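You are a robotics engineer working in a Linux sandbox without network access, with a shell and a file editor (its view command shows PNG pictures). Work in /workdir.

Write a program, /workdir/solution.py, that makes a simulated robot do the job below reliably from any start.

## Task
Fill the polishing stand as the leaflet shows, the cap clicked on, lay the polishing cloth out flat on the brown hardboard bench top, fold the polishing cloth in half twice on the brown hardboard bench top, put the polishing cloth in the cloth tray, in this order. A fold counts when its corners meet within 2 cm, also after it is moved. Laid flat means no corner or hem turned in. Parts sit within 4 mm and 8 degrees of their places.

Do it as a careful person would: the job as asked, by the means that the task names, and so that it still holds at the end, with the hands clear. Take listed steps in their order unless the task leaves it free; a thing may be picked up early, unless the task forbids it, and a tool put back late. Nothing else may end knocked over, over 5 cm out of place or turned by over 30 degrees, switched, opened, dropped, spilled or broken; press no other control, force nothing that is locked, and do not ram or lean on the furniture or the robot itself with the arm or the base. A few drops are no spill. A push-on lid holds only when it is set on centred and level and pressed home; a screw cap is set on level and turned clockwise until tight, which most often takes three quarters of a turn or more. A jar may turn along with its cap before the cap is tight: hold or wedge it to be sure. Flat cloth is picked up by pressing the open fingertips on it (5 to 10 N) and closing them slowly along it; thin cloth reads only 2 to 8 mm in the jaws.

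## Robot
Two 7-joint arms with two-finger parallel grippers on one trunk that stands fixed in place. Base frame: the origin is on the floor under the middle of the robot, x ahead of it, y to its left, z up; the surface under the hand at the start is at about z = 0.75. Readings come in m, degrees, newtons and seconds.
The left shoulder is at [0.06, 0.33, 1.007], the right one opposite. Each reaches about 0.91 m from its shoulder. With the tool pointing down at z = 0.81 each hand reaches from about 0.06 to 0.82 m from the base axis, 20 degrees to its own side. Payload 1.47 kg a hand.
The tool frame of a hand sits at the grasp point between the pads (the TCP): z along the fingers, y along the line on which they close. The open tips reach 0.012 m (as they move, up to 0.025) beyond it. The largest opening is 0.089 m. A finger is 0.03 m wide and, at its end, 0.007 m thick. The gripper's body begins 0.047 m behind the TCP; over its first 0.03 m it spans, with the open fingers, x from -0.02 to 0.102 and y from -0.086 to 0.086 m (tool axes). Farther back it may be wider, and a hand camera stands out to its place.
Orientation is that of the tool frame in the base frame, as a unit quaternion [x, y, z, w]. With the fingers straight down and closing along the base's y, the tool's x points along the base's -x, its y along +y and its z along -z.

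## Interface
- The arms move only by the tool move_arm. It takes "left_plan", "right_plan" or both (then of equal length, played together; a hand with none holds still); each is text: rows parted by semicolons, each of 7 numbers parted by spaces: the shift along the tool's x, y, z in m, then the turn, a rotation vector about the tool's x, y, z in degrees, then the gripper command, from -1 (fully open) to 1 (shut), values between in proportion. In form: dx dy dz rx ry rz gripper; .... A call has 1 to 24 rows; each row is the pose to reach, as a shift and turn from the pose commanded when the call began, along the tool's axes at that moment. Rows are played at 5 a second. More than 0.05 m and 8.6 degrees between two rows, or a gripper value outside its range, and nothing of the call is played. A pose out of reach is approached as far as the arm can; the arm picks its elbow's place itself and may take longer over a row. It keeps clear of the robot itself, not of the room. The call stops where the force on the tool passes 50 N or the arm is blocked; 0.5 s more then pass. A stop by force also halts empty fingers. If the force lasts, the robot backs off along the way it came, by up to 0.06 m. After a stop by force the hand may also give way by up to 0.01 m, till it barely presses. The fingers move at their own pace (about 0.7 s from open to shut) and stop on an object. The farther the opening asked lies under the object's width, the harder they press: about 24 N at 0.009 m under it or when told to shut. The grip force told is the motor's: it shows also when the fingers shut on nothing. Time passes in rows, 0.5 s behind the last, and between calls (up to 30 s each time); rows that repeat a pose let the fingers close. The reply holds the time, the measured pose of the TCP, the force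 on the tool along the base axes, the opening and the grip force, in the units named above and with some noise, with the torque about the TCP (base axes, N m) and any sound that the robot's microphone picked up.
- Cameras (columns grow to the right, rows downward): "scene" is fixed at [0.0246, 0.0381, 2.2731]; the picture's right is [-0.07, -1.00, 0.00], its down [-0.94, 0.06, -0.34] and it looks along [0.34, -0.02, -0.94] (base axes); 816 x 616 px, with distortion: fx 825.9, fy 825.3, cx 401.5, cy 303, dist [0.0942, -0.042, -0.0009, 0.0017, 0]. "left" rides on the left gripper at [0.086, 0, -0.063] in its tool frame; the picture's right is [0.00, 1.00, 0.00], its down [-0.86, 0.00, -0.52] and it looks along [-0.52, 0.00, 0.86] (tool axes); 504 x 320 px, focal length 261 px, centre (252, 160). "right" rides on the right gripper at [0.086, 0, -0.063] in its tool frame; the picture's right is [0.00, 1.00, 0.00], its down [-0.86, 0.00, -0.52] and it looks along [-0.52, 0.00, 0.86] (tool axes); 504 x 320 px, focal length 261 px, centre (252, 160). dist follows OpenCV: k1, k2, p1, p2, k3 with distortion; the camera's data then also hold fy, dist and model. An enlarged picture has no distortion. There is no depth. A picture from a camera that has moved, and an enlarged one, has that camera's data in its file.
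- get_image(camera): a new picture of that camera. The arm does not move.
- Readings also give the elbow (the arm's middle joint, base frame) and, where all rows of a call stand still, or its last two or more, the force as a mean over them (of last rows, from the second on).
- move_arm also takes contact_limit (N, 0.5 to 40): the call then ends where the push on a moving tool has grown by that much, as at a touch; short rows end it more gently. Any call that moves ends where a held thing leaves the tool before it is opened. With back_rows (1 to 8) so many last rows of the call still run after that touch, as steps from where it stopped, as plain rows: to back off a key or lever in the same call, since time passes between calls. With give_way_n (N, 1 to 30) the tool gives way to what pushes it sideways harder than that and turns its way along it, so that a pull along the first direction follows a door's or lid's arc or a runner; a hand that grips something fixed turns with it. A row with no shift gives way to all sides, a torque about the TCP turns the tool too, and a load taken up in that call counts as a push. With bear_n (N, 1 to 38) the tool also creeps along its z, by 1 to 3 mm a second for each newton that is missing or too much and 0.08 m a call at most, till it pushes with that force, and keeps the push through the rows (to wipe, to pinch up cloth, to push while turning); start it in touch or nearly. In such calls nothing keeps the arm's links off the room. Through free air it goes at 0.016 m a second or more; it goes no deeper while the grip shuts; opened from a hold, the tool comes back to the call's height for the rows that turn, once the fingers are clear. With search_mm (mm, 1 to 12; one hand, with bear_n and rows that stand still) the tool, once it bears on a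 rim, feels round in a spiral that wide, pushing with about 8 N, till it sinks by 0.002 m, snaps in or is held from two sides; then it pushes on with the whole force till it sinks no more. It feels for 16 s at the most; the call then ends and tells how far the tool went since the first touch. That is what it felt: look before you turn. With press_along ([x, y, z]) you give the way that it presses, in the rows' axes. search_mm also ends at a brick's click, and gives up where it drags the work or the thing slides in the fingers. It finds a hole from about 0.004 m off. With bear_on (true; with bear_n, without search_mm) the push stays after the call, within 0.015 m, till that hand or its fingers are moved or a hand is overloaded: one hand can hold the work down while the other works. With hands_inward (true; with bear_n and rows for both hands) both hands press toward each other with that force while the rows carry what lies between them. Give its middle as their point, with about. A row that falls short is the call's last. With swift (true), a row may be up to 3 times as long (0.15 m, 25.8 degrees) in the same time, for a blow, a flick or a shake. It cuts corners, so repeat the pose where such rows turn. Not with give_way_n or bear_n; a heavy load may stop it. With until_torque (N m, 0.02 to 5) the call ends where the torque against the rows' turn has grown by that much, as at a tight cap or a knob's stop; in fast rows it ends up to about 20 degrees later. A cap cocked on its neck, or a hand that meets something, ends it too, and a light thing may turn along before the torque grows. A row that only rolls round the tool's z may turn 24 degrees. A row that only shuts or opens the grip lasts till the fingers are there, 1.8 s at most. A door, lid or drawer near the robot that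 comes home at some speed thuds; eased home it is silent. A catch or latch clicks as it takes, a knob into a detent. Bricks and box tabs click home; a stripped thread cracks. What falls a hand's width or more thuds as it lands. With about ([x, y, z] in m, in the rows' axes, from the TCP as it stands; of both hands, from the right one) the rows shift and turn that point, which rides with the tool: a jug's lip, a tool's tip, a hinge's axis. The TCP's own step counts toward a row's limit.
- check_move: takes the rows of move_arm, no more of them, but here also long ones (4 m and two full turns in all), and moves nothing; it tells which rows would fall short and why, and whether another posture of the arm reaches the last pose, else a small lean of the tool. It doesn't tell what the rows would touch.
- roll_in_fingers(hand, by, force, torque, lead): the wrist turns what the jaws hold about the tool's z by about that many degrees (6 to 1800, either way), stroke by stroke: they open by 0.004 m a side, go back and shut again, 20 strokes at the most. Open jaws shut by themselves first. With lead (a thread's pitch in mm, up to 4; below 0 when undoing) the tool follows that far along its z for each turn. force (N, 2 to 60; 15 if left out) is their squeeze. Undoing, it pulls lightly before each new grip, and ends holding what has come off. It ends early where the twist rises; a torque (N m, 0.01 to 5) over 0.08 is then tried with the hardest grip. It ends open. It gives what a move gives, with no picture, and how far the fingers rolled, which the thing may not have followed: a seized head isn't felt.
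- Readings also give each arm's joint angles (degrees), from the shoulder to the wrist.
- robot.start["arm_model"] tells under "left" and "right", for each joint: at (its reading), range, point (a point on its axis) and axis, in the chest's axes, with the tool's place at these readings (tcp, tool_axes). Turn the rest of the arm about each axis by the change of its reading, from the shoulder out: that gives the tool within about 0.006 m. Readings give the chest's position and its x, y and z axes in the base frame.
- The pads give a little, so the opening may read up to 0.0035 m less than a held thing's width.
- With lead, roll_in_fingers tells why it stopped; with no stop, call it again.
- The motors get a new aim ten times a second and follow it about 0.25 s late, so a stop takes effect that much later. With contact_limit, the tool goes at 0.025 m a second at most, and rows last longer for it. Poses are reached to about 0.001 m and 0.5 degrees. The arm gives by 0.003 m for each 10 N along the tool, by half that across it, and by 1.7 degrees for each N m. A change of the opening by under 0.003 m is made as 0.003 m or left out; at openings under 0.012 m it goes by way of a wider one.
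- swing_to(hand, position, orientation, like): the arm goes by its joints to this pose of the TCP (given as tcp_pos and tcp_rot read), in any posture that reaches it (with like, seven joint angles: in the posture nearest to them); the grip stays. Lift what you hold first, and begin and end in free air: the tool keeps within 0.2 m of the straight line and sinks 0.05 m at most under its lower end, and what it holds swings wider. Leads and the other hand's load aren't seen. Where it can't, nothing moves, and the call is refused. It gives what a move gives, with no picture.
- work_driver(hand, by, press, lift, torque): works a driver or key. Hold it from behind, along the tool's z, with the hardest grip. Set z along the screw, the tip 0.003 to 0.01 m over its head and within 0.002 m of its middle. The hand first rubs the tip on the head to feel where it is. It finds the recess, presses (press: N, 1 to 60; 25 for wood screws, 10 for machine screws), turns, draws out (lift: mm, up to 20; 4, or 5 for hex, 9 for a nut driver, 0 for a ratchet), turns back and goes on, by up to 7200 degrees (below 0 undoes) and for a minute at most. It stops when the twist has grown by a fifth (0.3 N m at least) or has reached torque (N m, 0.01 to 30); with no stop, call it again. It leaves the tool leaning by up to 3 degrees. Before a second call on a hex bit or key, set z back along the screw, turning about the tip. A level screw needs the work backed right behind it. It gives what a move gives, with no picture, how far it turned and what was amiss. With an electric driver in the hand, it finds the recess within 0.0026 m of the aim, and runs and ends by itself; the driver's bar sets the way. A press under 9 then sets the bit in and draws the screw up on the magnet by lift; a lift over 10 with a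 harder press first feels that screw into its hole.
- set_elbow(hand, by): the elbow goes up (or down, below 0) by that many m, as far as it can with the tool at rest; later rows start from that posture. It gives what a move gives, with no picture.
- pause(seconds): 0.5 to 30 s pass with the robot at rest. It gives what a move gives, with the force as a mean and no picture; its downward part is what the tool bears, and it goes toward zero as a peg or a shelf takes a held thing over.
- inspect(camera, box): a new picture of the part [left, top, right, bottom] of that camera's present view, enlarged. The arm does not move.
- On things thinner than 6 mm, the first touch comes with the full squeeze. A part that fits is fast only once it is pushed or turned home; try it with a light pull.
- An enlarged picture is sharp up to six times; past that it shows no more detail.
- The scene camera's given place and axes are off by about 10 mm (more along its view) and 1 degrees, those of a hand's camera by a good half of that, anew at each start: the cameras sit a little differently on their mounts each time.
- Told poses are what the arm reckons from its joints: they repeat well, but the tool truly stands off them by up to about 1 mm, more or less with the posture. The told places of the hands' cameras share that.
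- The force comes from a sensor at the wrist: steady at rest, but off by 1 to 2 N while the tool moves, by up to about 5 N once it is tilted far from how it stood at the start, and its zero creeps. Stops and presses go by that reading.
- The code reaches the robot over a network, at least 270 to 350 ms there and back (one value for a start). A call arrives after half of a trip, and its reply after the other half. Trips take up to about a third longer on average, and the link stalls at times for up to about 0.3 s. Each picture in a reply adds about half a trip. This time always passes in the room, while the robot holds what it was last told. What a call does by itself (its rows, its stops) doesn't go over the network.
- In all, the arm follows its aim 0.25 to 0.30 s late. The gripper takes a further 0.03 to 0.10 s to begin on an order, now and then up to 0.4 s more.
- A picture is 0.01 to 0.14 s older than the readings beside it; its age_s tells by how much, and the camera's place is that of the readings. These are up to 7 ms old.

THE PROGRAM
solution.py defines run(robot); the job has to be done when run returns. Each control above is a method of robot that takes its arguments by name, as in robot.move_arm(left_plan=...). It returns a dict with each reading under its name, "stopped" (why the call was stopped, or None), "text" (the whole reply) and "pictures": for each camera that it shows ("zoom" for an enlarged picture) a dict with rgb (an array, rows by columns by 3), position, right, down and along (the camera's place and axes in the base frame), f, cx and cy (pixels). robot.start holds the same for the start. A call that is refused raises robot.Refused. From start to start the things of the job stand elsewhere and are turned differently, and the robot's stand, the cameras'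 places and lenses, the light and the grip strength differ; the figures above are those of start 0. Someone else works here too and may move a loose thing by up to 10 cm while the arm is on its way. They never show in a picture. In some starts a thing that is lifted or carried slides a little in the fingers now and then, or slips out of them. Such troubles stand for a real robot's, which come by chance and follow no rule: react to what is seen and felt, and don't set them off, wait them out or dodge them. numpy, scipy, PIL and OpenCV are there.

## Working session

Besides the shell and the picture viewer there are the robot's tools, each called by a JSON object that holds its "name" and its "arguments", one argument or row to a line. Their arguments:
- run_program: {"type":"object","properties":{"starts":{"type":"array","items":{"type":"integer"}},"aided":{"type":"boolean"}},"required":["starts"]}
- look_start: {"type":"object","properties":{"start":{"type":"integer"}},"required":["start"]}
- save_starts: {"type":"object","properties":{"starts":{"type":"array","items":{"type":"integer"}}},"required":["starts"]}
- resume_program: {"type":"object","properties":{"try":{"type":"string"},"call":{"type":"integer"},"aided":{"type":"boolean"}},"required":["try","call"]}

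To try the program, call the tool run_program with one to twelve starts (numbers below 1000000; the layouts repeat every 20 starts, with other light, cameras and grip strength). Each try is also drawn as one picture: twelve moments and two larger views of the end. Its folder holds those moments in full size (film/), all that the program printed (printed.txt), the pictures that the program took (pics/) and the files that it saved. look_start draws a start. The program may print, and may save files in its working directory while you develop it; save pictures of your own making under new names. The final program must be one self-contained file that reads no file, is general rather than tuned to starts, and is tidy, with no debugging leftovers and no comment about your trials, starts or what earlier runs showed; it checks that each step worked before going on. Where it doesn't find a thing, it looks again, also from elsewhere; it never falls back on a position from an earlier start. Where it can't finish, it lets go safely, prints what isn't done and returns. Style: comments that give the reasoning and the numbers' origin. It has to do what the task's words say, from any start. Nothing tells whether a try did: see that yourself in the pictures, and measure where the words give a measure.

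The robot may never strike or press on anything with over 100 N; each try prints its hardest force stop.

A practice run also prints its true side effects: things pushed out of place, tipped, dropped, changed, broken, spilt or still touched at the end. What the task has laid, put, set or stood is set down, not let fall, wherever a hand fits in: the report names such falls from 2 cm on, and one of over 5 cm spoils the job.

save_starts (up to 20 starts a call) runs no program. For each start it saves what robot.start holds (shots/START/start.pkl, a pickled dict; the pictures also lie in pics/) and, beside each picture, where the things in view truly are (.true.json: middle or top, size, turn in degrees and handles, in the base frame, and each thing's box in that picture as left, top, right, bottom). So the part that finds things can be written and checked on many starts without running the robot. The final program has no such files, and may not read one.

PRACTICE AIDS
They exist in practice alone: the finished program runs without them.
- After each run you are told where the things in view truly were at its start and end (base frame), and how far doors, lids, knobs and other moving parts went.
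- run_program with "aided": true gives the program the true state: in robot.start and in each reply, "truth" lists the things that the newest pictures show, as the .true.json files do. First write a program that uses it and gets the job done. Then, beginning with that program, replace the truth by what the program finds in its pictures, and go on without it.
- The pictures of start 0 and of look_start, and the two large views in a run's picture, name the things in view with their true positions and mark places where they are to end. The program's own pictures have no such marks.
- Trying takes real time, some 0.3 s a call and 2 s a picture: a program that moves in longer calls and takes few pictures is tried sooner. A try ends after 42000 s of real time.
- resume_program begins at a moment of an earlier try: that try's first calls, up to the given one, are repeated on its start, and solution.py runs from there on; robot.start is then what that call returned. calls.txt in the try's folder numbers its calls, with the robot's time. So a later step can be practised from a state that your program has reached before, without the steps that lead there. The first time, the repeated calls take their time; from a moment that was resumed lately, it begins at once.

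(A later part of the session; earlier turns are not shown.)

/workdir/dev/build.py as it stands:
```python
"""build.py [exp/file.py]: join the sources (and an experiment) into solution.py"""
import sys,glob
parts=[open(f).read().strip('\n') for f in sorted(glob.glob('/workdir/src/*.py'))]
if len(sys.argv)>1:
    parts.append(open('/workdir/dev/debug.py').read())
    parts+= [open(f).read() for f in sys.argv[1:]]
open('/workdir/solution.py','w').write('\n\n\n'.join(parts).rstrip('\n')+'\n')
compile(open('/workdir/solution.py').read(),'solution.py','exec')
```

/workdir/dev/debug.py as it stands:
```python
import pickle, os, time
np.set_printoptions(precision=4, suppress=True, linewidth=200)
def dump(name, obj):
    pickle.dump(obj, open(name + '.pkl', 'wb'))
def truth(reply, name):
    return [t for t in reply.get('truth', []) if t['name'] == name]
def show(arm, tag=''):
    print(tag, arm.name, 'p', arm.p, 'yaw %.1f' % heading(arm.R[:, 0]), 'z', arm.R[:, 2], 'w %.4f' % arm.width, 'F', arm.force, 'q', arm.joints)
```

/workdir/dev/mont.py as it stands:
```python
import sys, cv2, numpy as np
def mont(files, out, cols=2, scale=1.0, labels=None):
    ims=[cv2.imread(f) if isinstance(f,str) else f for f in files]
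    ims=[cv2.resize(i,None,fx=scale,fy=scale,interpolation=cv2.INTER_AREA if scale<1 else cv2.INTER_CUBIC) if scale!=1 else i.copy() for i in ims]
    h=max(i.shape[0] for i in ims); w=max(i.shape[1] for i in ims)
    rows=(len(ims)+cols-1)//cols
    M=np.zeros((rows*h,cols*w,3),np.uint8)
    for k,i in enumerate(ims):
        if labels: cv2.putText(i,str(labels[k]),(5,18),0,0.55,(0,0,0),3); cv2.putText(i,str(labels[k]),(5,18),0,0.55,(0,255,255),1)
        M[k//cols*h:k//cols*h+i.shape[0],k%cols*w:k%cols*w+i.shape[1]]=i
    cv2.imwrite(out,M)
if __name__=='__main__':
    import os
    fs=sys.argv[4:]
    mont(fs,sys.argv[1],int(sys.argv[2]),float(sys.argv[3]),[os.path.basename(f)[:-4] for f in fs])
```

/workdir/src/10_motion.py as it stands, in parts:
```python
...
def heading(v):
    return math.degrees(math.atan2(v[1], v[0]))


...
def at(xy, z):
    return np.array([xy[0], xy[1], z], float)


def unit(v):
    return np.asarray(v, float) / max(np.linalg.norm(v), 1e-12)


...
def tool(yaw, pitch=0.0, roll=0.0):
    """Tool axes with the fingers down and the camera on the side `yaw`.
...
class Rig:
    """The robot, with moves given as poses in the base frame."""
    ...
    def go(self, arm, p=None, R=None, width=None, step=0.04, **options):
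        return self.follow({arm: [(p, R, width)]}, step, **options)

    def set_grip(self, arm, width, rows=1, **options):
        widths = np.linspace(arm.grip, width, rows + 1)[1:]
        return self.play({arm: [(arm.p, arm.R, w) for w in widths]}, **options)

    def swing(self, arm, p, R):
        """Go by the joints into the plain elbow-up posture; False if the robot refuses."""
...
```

{"name": "run_program", "arguments": {
  "starts": [3],
  "aided": true
}}

```text
start 3: the program ran to its end; ended at 32 s after 22 calls; force stops 0; side effects: none; picture: runs/003_start3/film.png
truly, at the start (base frame, m): compound bar middle [0.377, 0.318, 0.78], turned 40.0 degrees; compound bar middle [0.371, 0.194, 0.78], turned -43.0 degrees; compound bar middle [0.505, 0.621, 0.78], turned 14.0 degrees; compound bar middle [0.426, 0.42, 0.78], turned 31.0 degrees; felt wheel middle [0.303, 0.637, 0.76], turned 72.0 degrees; felt wheel middle [0.313, 0.381, 0.76], turned 169.0 degrees; felt wheel middle [0.434, 0.57, 0.76], turned 46.0 degrees; felt wheel middle [0.439, 0.23, 0.76], turned 81.0 degrees; alloy polish middle [0.341, 0.562, 0.795], turned -25.0 degrees; polish cap middle [0.402, 0.478, 0.758], turned -77.0 degrees; polishing cloth middle [0.417, 0.137, 0.771], its own corners [[0.5, 0.193, 0.751], [0.469, 0.068, 0.751], [0.414, 0.043, 0.751], [0.296, 0.131, 0.764]], 25% lying open; brown hardboard bench top top [0.6, 0.11, 0.75], turned -90.0 degrees; polish tray top [0.542, -0.213, 0.754], turned -96.0 degrees; polishing stand middle [0.535, 0.445, 0.769], turned -90.0 degrees; cloth tray middle [0.542, -0.213, 0.765], turned -96.0 degrees; leaflet middle [0.741, 0.493, 0.883], turned -94.0 degrees
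truly, at the end (base frame, m): compound bar middle [0.377, 0.318, 0.78], turned 40.0 degrees; compound bar middle [0.371, 0.194, 0.78], turned -43.0 degrees; compound bar middle [0.505, 0.621, 0.78], turned 14.0 degrees; compound bar middle [0.426, 0.42, 0.78], turned 31.0 degrees; felt wheel middle [0.303, 0.637, 0.76], turned 72.0 degrees; felt wheel middle [0.313, 0.381, 0.76], turned 169.0 degrees; felt wheel middle [0.434, 0.57, 0.76], turned 46.0 degrees; felt wheel middle [0.439, 0.23, 0.76], turned 81.0 degrees; alloy polish middle [0.341, 0.562, 0.795], turned -25.0 degrees; polish cap middle [0.402, 0.478, 0.758], turned -77.0 degrees; polishing cloth middle [0.417, 0.137, 0.771], its own corners [[0.5, 0.193, 0.751], [0.469, 0.068, 0.751], [0.414, 0.043, 0.751], [0.296, 0.131, 0.764]], 25% lying open; brown hardboard bench top top [0.6, 0.11, 0.75], turned -90.0 degrees; polishing stand middle [0.535, 0.445, 0.769], turned -90.0 degrees; leaflet middle [0.741, 0.493, 0.883], turned -94.0 degrees
cp_pos: [0.4204, 0.4502, 1.1007]
left_tcp_rot: [0.708, 0.706, 0.001, 0.0]
left_wrist_force: [0.1, -0.1, -0.2]
left_wrist_torque: [0.02, 0.02, 0.01]
left_width: 0.0888
left_grasp_force: 0.1
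left_joint angles: [-18.7, -18.8, 0.2, 114.0, 0.0, 84.7, 71.4]
left_elbow: [0.0177, 0.3161, 1.301]
right_tcp_pos: [0.4604, 0.0466, 1.0383]
right_tcp_rot: [0.0, 1.0, 0.0, 0.0]
right_wrist_force: [0.0, 0.1, -0.1]
right_wrist_torque: [-0.02, -0.01, 0.0]
right_width: 0.0888
right_grasp_force: 0.1
right_joint angles: [37.8, 14.3, 6.4, 87.4, -1.6, 78.4, -135.7]
right_elbow: [0.153, -0.25, 1.2781]
chest position: [0.0001, 0.0, 1.0071]
chest axes: [[1.0, 0.0, 0.0], [0.0, 1.0, 0.0], [0.0, 0.0, 1.0]]
True
 right p [ 0.4    -0.1003  1.0998] yaw -90.2 z [ 0.      0.0028 -1.    ] w 0.0888 F [ 0.3  0.1 -0.4] q [ 29.1 -13.    4.2 108.8   1.1  84.1 123.1]
None
 right p [0.4125 0.1279 1.0165] yaw -89.9 z [ 0.0003 -0.433  -0.9014] w 0.0888 F [-0.2  0.   0. ] q [ 57.2  55.5   7.3  24.6 -20.8 121.8 144.8]
[0.4129 0.0781 1.1113] [-0.001   0.0985 -0.9951] [{'name': 'polishing cloth', 'centre': [0.417, 0.137, 0.771], 'corners': [[0.509, 0.107, 0.754], [0.462, 0.214, 0.781], [0.296, 0.131, 0.764], [0.414, 0.043, 0.751]], 'top_z': 0.813, 'own_corners': [[0.5, 0.193, 0.751], [0.469, 0.068, 0.751], [0.414, 0.043, 0.751], [0.296, 0.131, 0.764]], 'lies_open': 0.25}]
None
 right p [ 0.4009 -0.0006  1.1001] yaw -89.8 z [ 0. -0. -1.] w 0.0888 F [0.4 0.1 0.1] q [ 41.5  -0.5   2.5  95.6   0.   84.9 133.8]
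None
 right p [0.4195 0.1802 1.0007] yaw -89.7 z [ 0.0018  0.8569 -0.5155] w 0.0888 F [ 0.8  0.7 -0.1] q [ 41.1   9.8   6.7 116.1  84.5  34.7  70.4]
None
 left p [0.4198 0.4002 1.0995] yaw 90.2 z [-0.      0.0028 -1.    ] w 0.0888 F [0.1 0.1 0.1] q [-16.5 -21.4   4.4 116.3   1.5  84.9  77.5]
0.089 left p [0.4198 0.4005 1.0996] yaw 90.2 z [ 0.0028  0.     -1.    ] w 0.0888 F [-0.1  0.   0.1] q [-16.6 -21.4   4.3 116.3   1.6  85.   77.4]
0.06 left p [0.4198 0.4005 1.0996] yaw 90.2 z [ 0.0028  0.     -1.    ] w 0.0600 F [0.1 0.1 0.1] q [-16.6 -21.4   4.3 116.3   1.6  85.   77.4]
0.03 left p [0.4198 0.4004 1.0996] yaw 90.2 z [ 0.0028  0.     -1.    ] w 0.0299 F [-0.1  0.1  0.2] q [-16.6 -21.4   4.3 116.3   1.6  85.   77.4]
0.0 left p [0.4198 0.4005 1.0996] yaw 90.2 z [ 0.0028  0.     -1.    ] w 0.0000 F [-0.1  0.1  0.1] q [-16.6 -21.4   4.3 116.3   1.6  85.   77.4]
None
 left p [0.4201 0.4004 1.0997] yaw -0.5 z [-0.006  0.004 -1.   ] w 0.0297 F [ 0.   0.  -0.1] q [ -2.3 -21.2  -6.9 115.9  -2.7  85.4  -8.9]
```

```bash
cd /workdir/runs/003_start3; ls pics | grep png | tr '\n' ' '; python3 ../../dev/mont.py ../../v/a.png 3 1.2 $(ls pics/*.png | tail -n +4)
```

```text
000_left.png 000_right.png 000_scene.png 005_right.png 006_zoom.png 013_right.png 014_left.png 016_right.png 017_left.png 019_right.png 020_left.png 023_right.png 024_left.png 027_right.png 
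```

View /workdir/v/a.png

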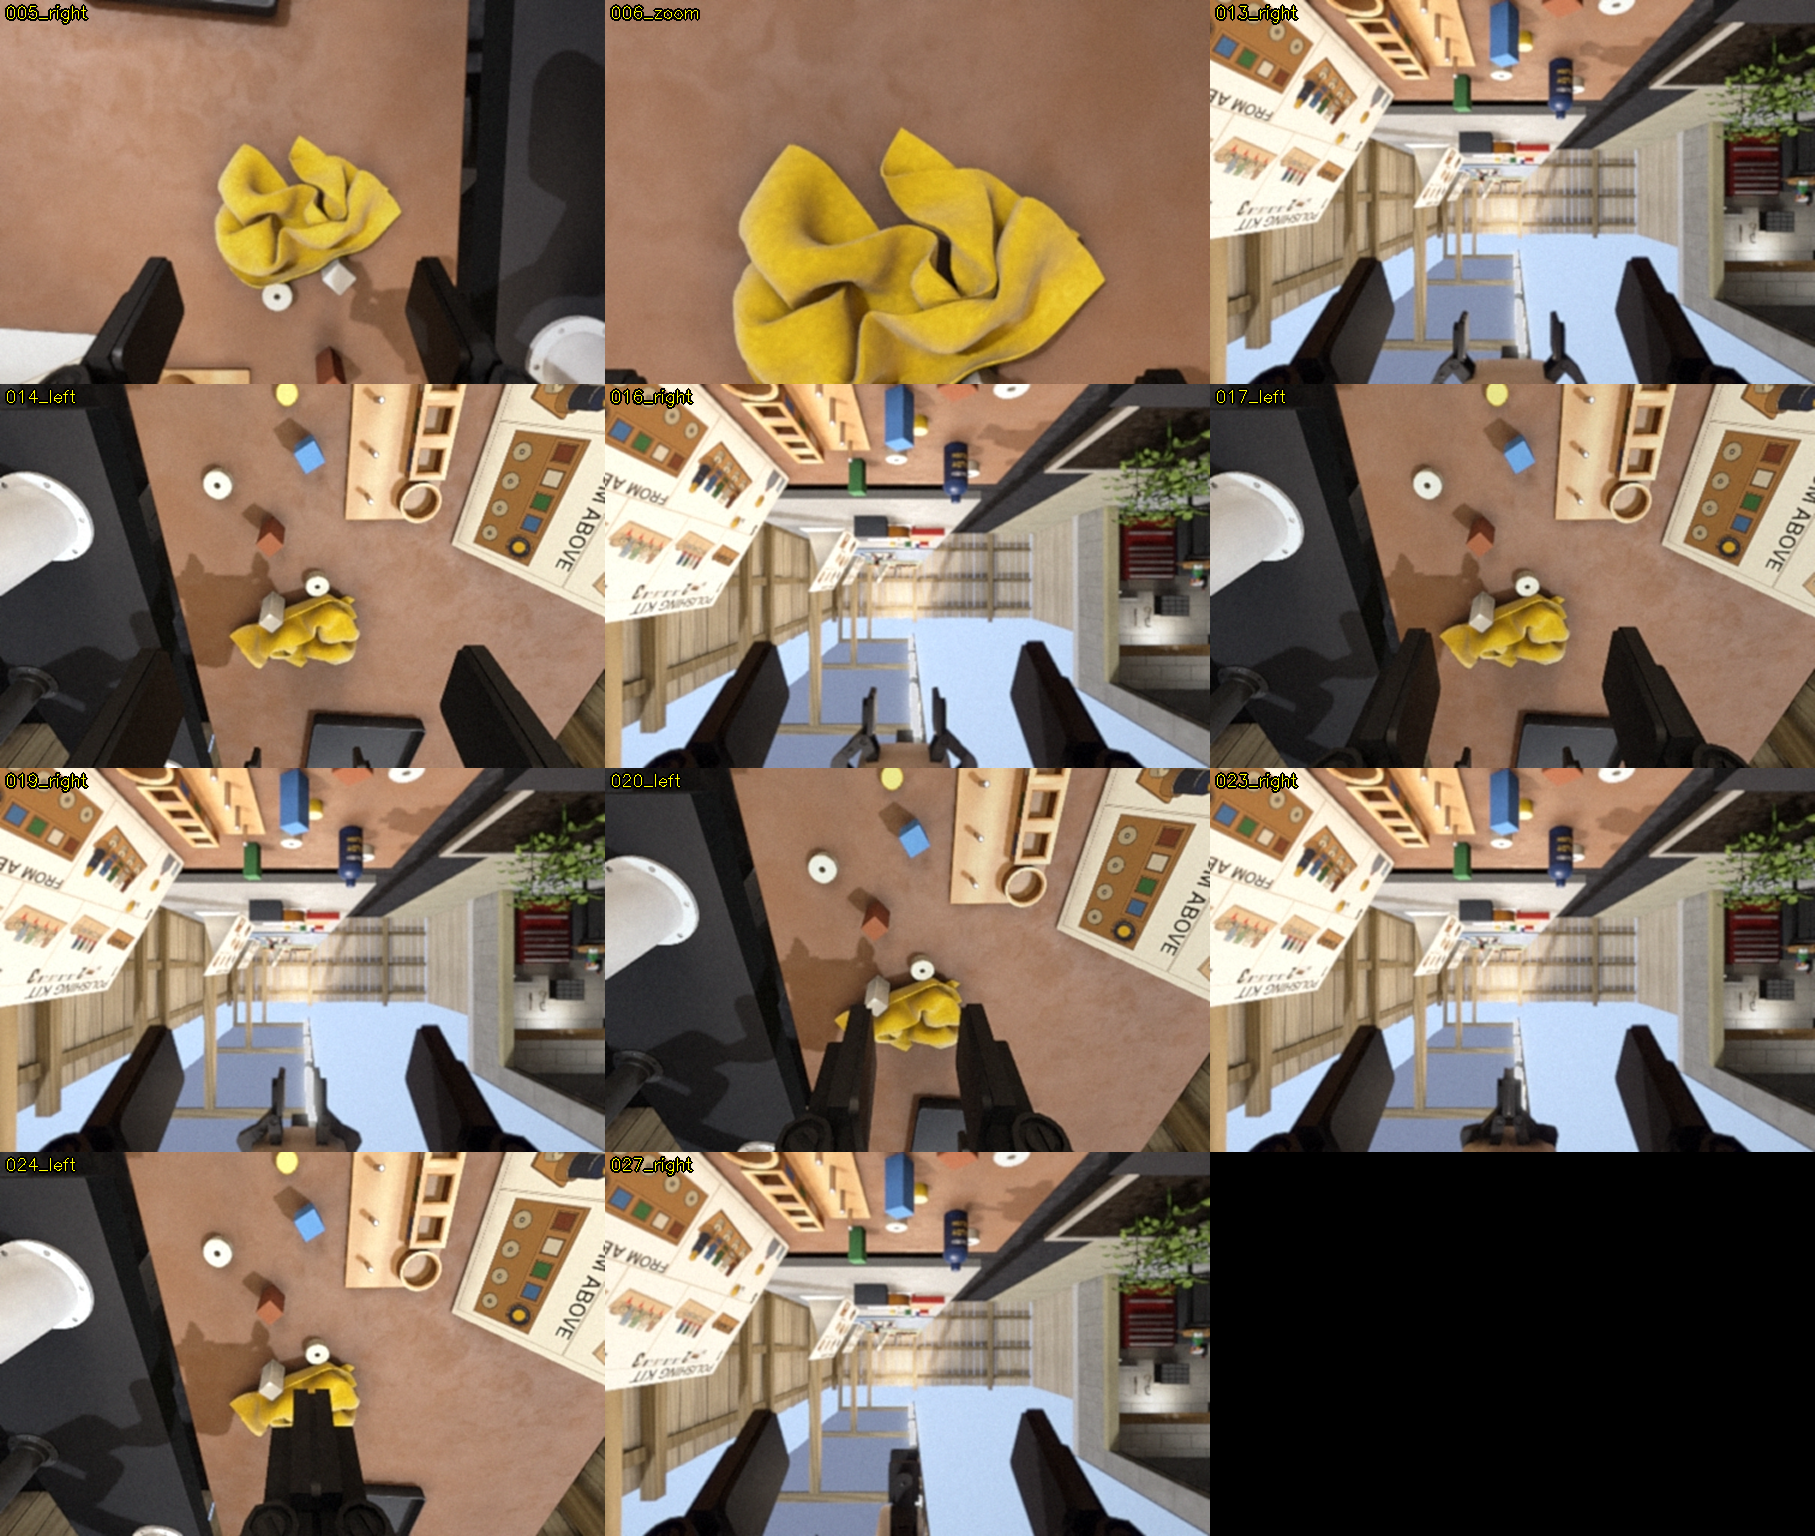

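```bash
cd /workdir; cat > exp/e2.py <<'E'
def tip(w): return 0.012+math.sqrt(0.055**2-(w/2-0.009)**2)-0.04204
def run(robot):
    rig=Rig(robot); L,R=rig.left,rig.right
    rig.swing(L,np.array([0.35,0.45,1.10]),tool(0,0))
    rig.swing(R,np.array([0.45,-0.1,1.10]),tool(20,0))
    rig.go(R,np.array([0.47,0.03,1.0]),tool(30,31)); show(R)
    r=robot.get_image(camera='right'); c=truth(r,'polishing cloth')[0]; print(c)
    robot.inspect(camera='right',box=[126,60,378,220])
    for w in (0.089,0.04,0.0):
        rig.go(R,np.array([0.62,-0.05,0.75+tip(w)+0.012]),tool(30,0),w)
        print(rig.go(R,np.array([0.62,-0.05,0.75+tip(w)-0.01]),step=0.002,contact_limit=3)); show(R,'touch %.4f'%(R.p[2]-tip(w)))
        rig.go(R,R.p+[0,0,0.03])
    C=np.array(c['own_corners']); k=np.argmin(C[:,0]); p=C[k][:2]; inward=unit(np.array(c['centre'][:2])-p)
    rig.go(R,np.array([0.62,-0.05,0.9]))
    yaw=heading(inward)
    q=p+inward*0.025
    rig.go(R,at(q,0.9),tool(yaw),0.04)
    rig.go(R,at(q,0.75+tip(0.04)+0.012))
    robot.get_image(camera='right')
    print(rig.set_grip(R,0.04,3,bear_n=6)); show(R,'borne'); print(rig.reply['text'][:300])
    robot.get_image(camera='right')
    print(rig.set_grip(R,0.0,10,bear_n=6)); show(R,'shut')
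    robot.get_image(camera='right')
    rig.go(R,R.p+[0,0,0.05],step=0.02); show(R)
    robot.get_image(camera='right')
    rig.go(R,np.array([0.43,0.03,1.25]),step=0.03); show(R)
    rig.go(L,np.array([0.43,0.40,1.10]),tool(90,-50)); show(L)
    r=robot.get_image(camera='left'); print(truth(r,'polishing cloth'))
    r=robot.get_image(camera='scene'); print(truth(r,'polishing cloth'))
    robot.get_image(camera='right')
E
python3 dev/build.py exp/e2.py
```

```text
(no output)
```

{"name": "run_program", "arguments": {
  "starts": [13],
  "aided": true
}}

```text
start 13: the program ran to its end; ended at 56 s after 29 calls; force stops 0; side effects: none; picture: runs/004_start13/film.png
truly, at the start (base frame, m): compound bar middle [0.438, 0.307, 0.78], turned -90.0 degrees; compound bar middle [0.347, 0.317, 0.78], turned 100.0 degrees; compound bar middle [0.322, 0.478, 0.78], turned 45.0 degrees; compound bar middle [0.292, 0.403, 0.78], turned -77.0 degrees; felt wheel middle [0.413, 0.559, 0.76], turned -140.0 degrees; felt wheel middle [0.359, 0.641, 0.76], turned 60.0 degrees; felt wheel middle [0.368, 0.38, 0.76], turned 15.0 degrees; felt wheel middle [0.281, 0.314, 0.76], turned 156.0 degrees; alloy polish middle [0.41, 0.486, 0.795], turned -91.0 degrees; polish cap middle [0.366, 0.22, 0.758], turned -41.0 degrees; polishing cloth middle [0.433, 0.028, 0.766], its own corners [[0.536, 0.059, 0.751], [0.513, -0.034, 0.751], [0.443, -0.087, 0.751], [0.288, 0.041, 0.751]], 34% lying open; brown hardboard bench top top [0.6, 0.06, 0.75], turned -90.0 degrees; polish tray top [0.465, -0.278, 0.754], turned -63.0 degrees; polishing stand middle [0.535, 0.395, 0.769], turned -90.0 degrees; cloth tray middle [0.465, -0.278, 0.765], turned -63.0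 degrees
truly, at the end (base frame, m): compound bar middle [0.438, 0.307, 0.78], turned -90.0 degrees; compound bar middle [0.347, 0.317, 0.78], turned 100.0 degrees; compound bar middle [0.322, 0.478, 0.78], turned 45.0 degrees; compound bar middle [0.292, 0.403, 0.78], turned -77.0 degrees; felt wheel middle [0.413, 0.559, 0.76], turned -140.0 degrees; felt wheel middle [0.359, 0.641, 0.76], turned 60.0 degrees; felt wheel middle [0.368, 0.38, 0.76], turned 15.0 degrees; felt wheel middle [0.281, 0.314, 0.76], turned 156.0 degrees; alloy polish middle [0.41, 0.486, 0.795], turned -91.0 degrees; polish cap middle [0.366, 0.22, 0.758], turned -41.0 degrees; polishing cloth middle [0.431, 0.03, 0.765], its own corners [[0.535, 0.051, 0.753], [0.514, -0.033, 0.751], [0.433, -0.094, 0.753], [0.285, 0.053, 0.751]], 35% lying open; brown hardboard bench top top [0.6, 0.06, 0.75], turned -90.0 degrees; polish tray top [0.465, -0.278, 0.754], turned -63.0 degrees; polishing stand middle [0.535, 0.395, 0.769], turned -90.0 degrees; leaflet middle [0.776, 0.363, 0.883], turned -107.0 degrees
; the commanded pose now lies on the row's line, as far along as the tool got
touch 0.7502 right p [ 0.6203 -0.0496  0.7622] yaw 30.1 z [ 0.0033  0.003  -1.    ] w 0.0887 F [-0.2  0.1  0.5] q [23.1 44.5  4.4 87.3 -4.1 48.1 -1.1]
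stopped in row 8 (right hand): the force on the tool changed by as much as was asked; the commanded pose now lies on the row's line, as far along as the tool got
touch 0.7502 right p [ 0.6196 -0.0502  0.774 ] yaw 30.1 z [-0.0005  0.0019 -1.    ] w 0.0405 F [0.  0.  0.2] q [23.  43.3  4.5 87.3 -4.  49.5 -1.2]
stopped in row 9 (right hand): the force on the tool changed by as much as was asked; the commanded pose now lies on the row's line, as far along as the tool got
touch 0.7502 right p [ 0.6208 -0.0501  0.7744] yaw 30.1 z [-0.0025  0.0014 -1.    ] w 0.0000 F [ 0.  -0.1  0.6] q [22.9 43.6  4.6 86.7 -4.  50.  -1.2]
None
borne right p [0.3121 0.039  0.7788] yaw -5.4 z [ 0.0059 -0.0023 -1.    ] w 0.0405 F [0.2 0.  0.1] q [ 42.7  15.2  12.8 133.6  -6.9  31.7  66.3]
clock: 33.6
left_tcp_pos: [0.35, 0.4503, 1.1]
left_tcp_rot: [1.0, -0.001, 0.002, 0.001]
left_wrist_force: [0.2, -0.1, -0.5]
left_mean force: [0.16, -0.04, -0.52]
left_wrist_torque: [0.01, 0.03, 0.0]
left_width: 0.0887
left_grasp_force: 0.1
left_joint angles: [-22.3, -31.5, -0.3, 124.1, 0.0, 87.3, -2
None
shut right p [0.3128 0.0403 0.7779] yaw -5.5 z [ 0.0062  0.0037 -1.    ] w 0.0000 F [-0.2 -0.6  6.3] q [ 42.6  15.4  12.8 133.5  -6.8  31.2  66.2]
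 right p [0.3119 0.0389 0.8258] yaw -5.5 z [ 0.0061  0.0017 -1.    ] w 0.0000 F [0.  0.1 0.2] q [ 41.6   8.5  14.2 132.7  -3.6  38.9  63.9]
 right p [0.4288 0.0314 1.238 ] yaw -5.5 z [ 0.0042  0.0038 -1.    ] w 0.0000 F [0. 0. 0.] q [ 41.4  31.5   9.7  24.9  -6.2 123.5  51.8]
 left p [0.4301 0.4005 1.1003] yaw 90.3 z [ 0.0018 -0.7682 -0.6402] w 0.0887 F [ 0.1 -0.2  0.6] q [-31.9  -3.6  -4.8 108.   39.8 106.4  54.4]
[{'name': 'polishing cloth', 'centre': [0.431, 0.03, 0.765], 'corners': [[0.543, -0.019, 0.76], [0.484, 0.114, 0.764], [0.283, 0.051, 0.752], [0.397, -0.09, 0.765]], 'top_z': 0.801, 'own_corners': [[0.535, 0.051, 0.753], [0.514, -0.033, 0.751], [0.433, -0.094, 0.753], [0.285, 0.053, 0.751]], 'lies_open': 0.35}]
[{'name': 'polishing cloth', 'centre': [0.431, 0.03, 0.765], 'corners': [[0.543, -0.019, 0.76], [0.484, 0.114, 0.764], [0.283, 0.051, 0.752], [0.397, -0.09, 0.765]], 'top_z': 0.801, 'own_corners': [[0.535, 0.051, 0.753], [0.514, -0.033, 0.751], [0.433, -0.094, 0.753], [0.285, 0.053, 0.751]], 'lies_open': 0.35}]
```

```bash
cd /workdir; cat > dev/last.sh <<'E'
#!/bin/bash
# last.sh cols scale : montage of the newest run's pictures
d=$(ls -d /workdir/runs/* | tail -1); cd $d
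python3 /workdir/dev/mont.py /workdir/v/a.png ${1:-3} ${2:-1} $(ls pics/*.png | grep -v 000_ | grep -v scene | tail -n ${3:-24})
E
chmod +x dev/last.sh; dev/last.sh
```

```text
(no output)
```

View /workdir/v/a.png

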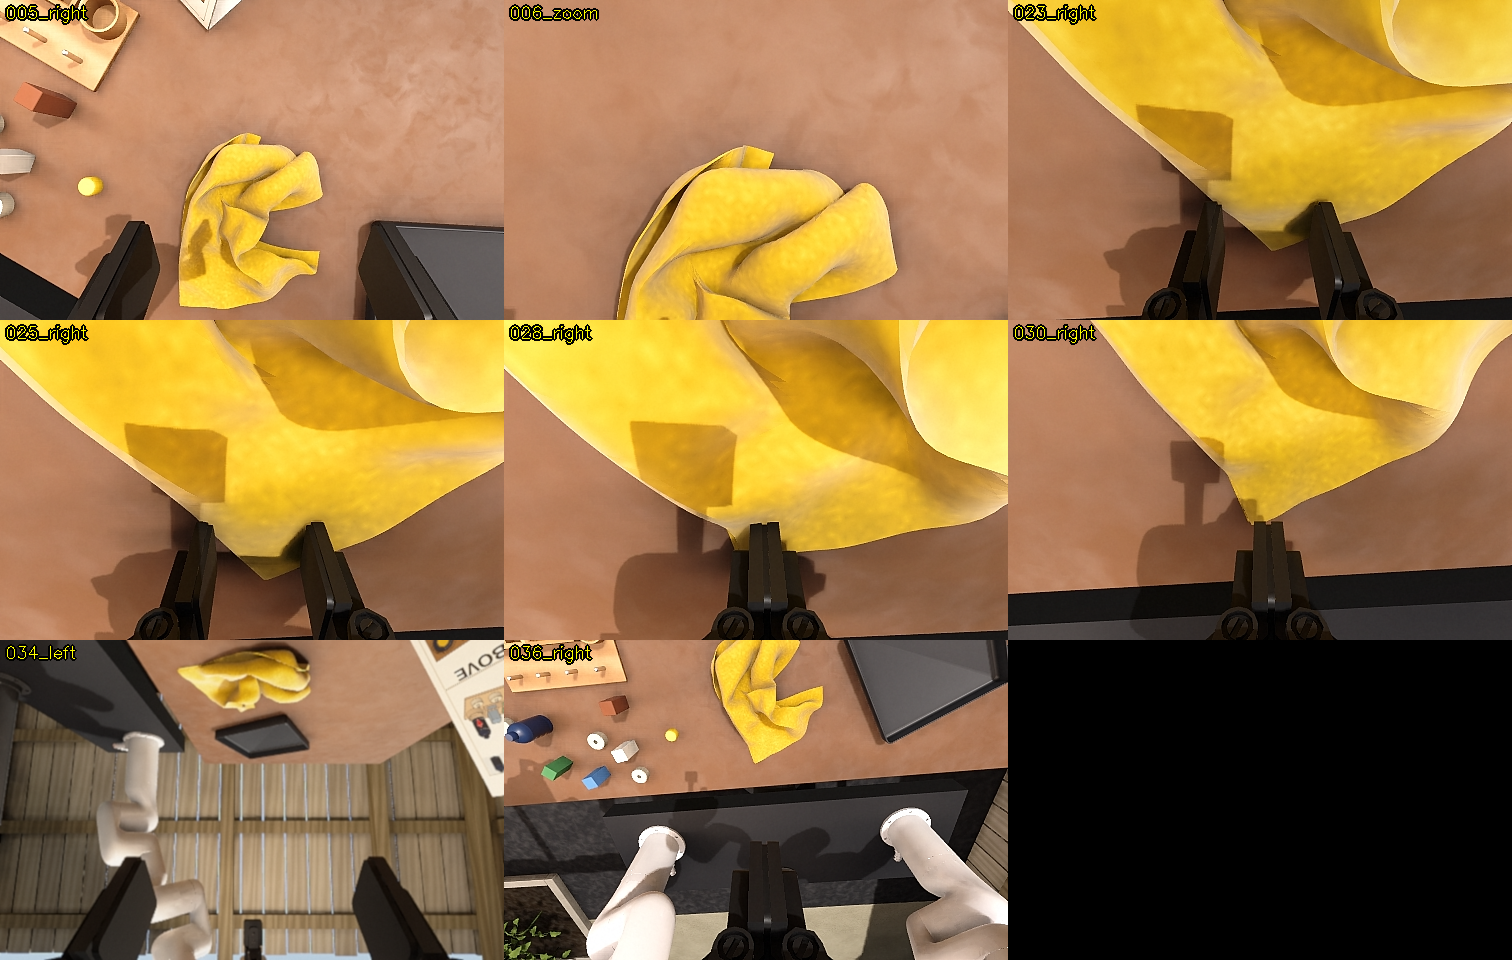

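```bash
cd /workdir; cat >> dev/debug.py <<'E'
class Timed:
    def __init__(s, robot): s.r=robot; s.start=robot.start; s.Refused=robot.Refused; s.log=[]; s.clock=0
    def __getattr__(s, n):
        f=getattr(s.r,n)
        def g(**k):
            t=time.time(); r=f(**k); c=r.get('clock',s.clock)
            s.log.append((n,round(time.time()-t,1),round(c-s.clock,1))); s.clock=c
            return r
        return g
E
cat > exp/e3.py <<'E'
def tip(w): return 0.012+math.sqrt(0.055**2-(w/2-0.009)**2)-0.04204
def run(robot):
    robot=Timed(robot)
    rig=Rig(robot); L,R=rig.left,rig.right
    var={0.3576:(0.06,0.04,7,0),0.4539:(0.04,0.03,8,0),0.4466:(0.05,0.035,8,90),0.2696:(0.07,0.045,6,0)}[robot.start['left_tcp_pos'][0]]
    w,inn,F,rot=var; print(var)
    c=truth(robot.start,'polishing cloth')[0]; print(c)
    rig.swing(L,np.array([0.35,0.55,1.10]),tool(0,0))
    C=np.array(c['own_corners']); k=np.argmin(C[:,0]); p=C[k][:2]; inward=unit(np.array(c['centre'][:2])-p)
    yaw=heading(inward)+rot
    q=p+inward*inn
    rig.swing(R,at(q,0.95),tool(yaw))
    rig.go(R,at(q,0.75+tip(w)+0.010),tool(yaw),w)
    print(rig.go(R,at(q,0.75+tip(w)-0.005),step=0.004,contact_limit=3)); show(R,'touch %.4f'%(R.p[2]-tip(w)))
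    print(rig.set_grip(R,w,3,bear_n=F)); show(R,'borne')
    robot.get_image(camera='right')
    print(rig.set_grip(R,0.0,12,bear_n=F)); show(R,'shut')
    robot.get_image(camera='right')
    rig.go(R,R.p+[0,0,0.06],step=0.02); show(R)
    robot.get_image(camera='right')
    rig.go(R,at(c['centre'],1.22),step=0.03); show(R)
    rig.go(L,at(c['centre'],1.0)+[0,0.38,0.05],tool(90,-59)); show(L)
    r=robot.get_image(camera='left'); print(truth(r,'polishing cloth'))
    print(robot.log)
E
python3 dev/build.py exp/e3.py
```

```text
(no output)
```

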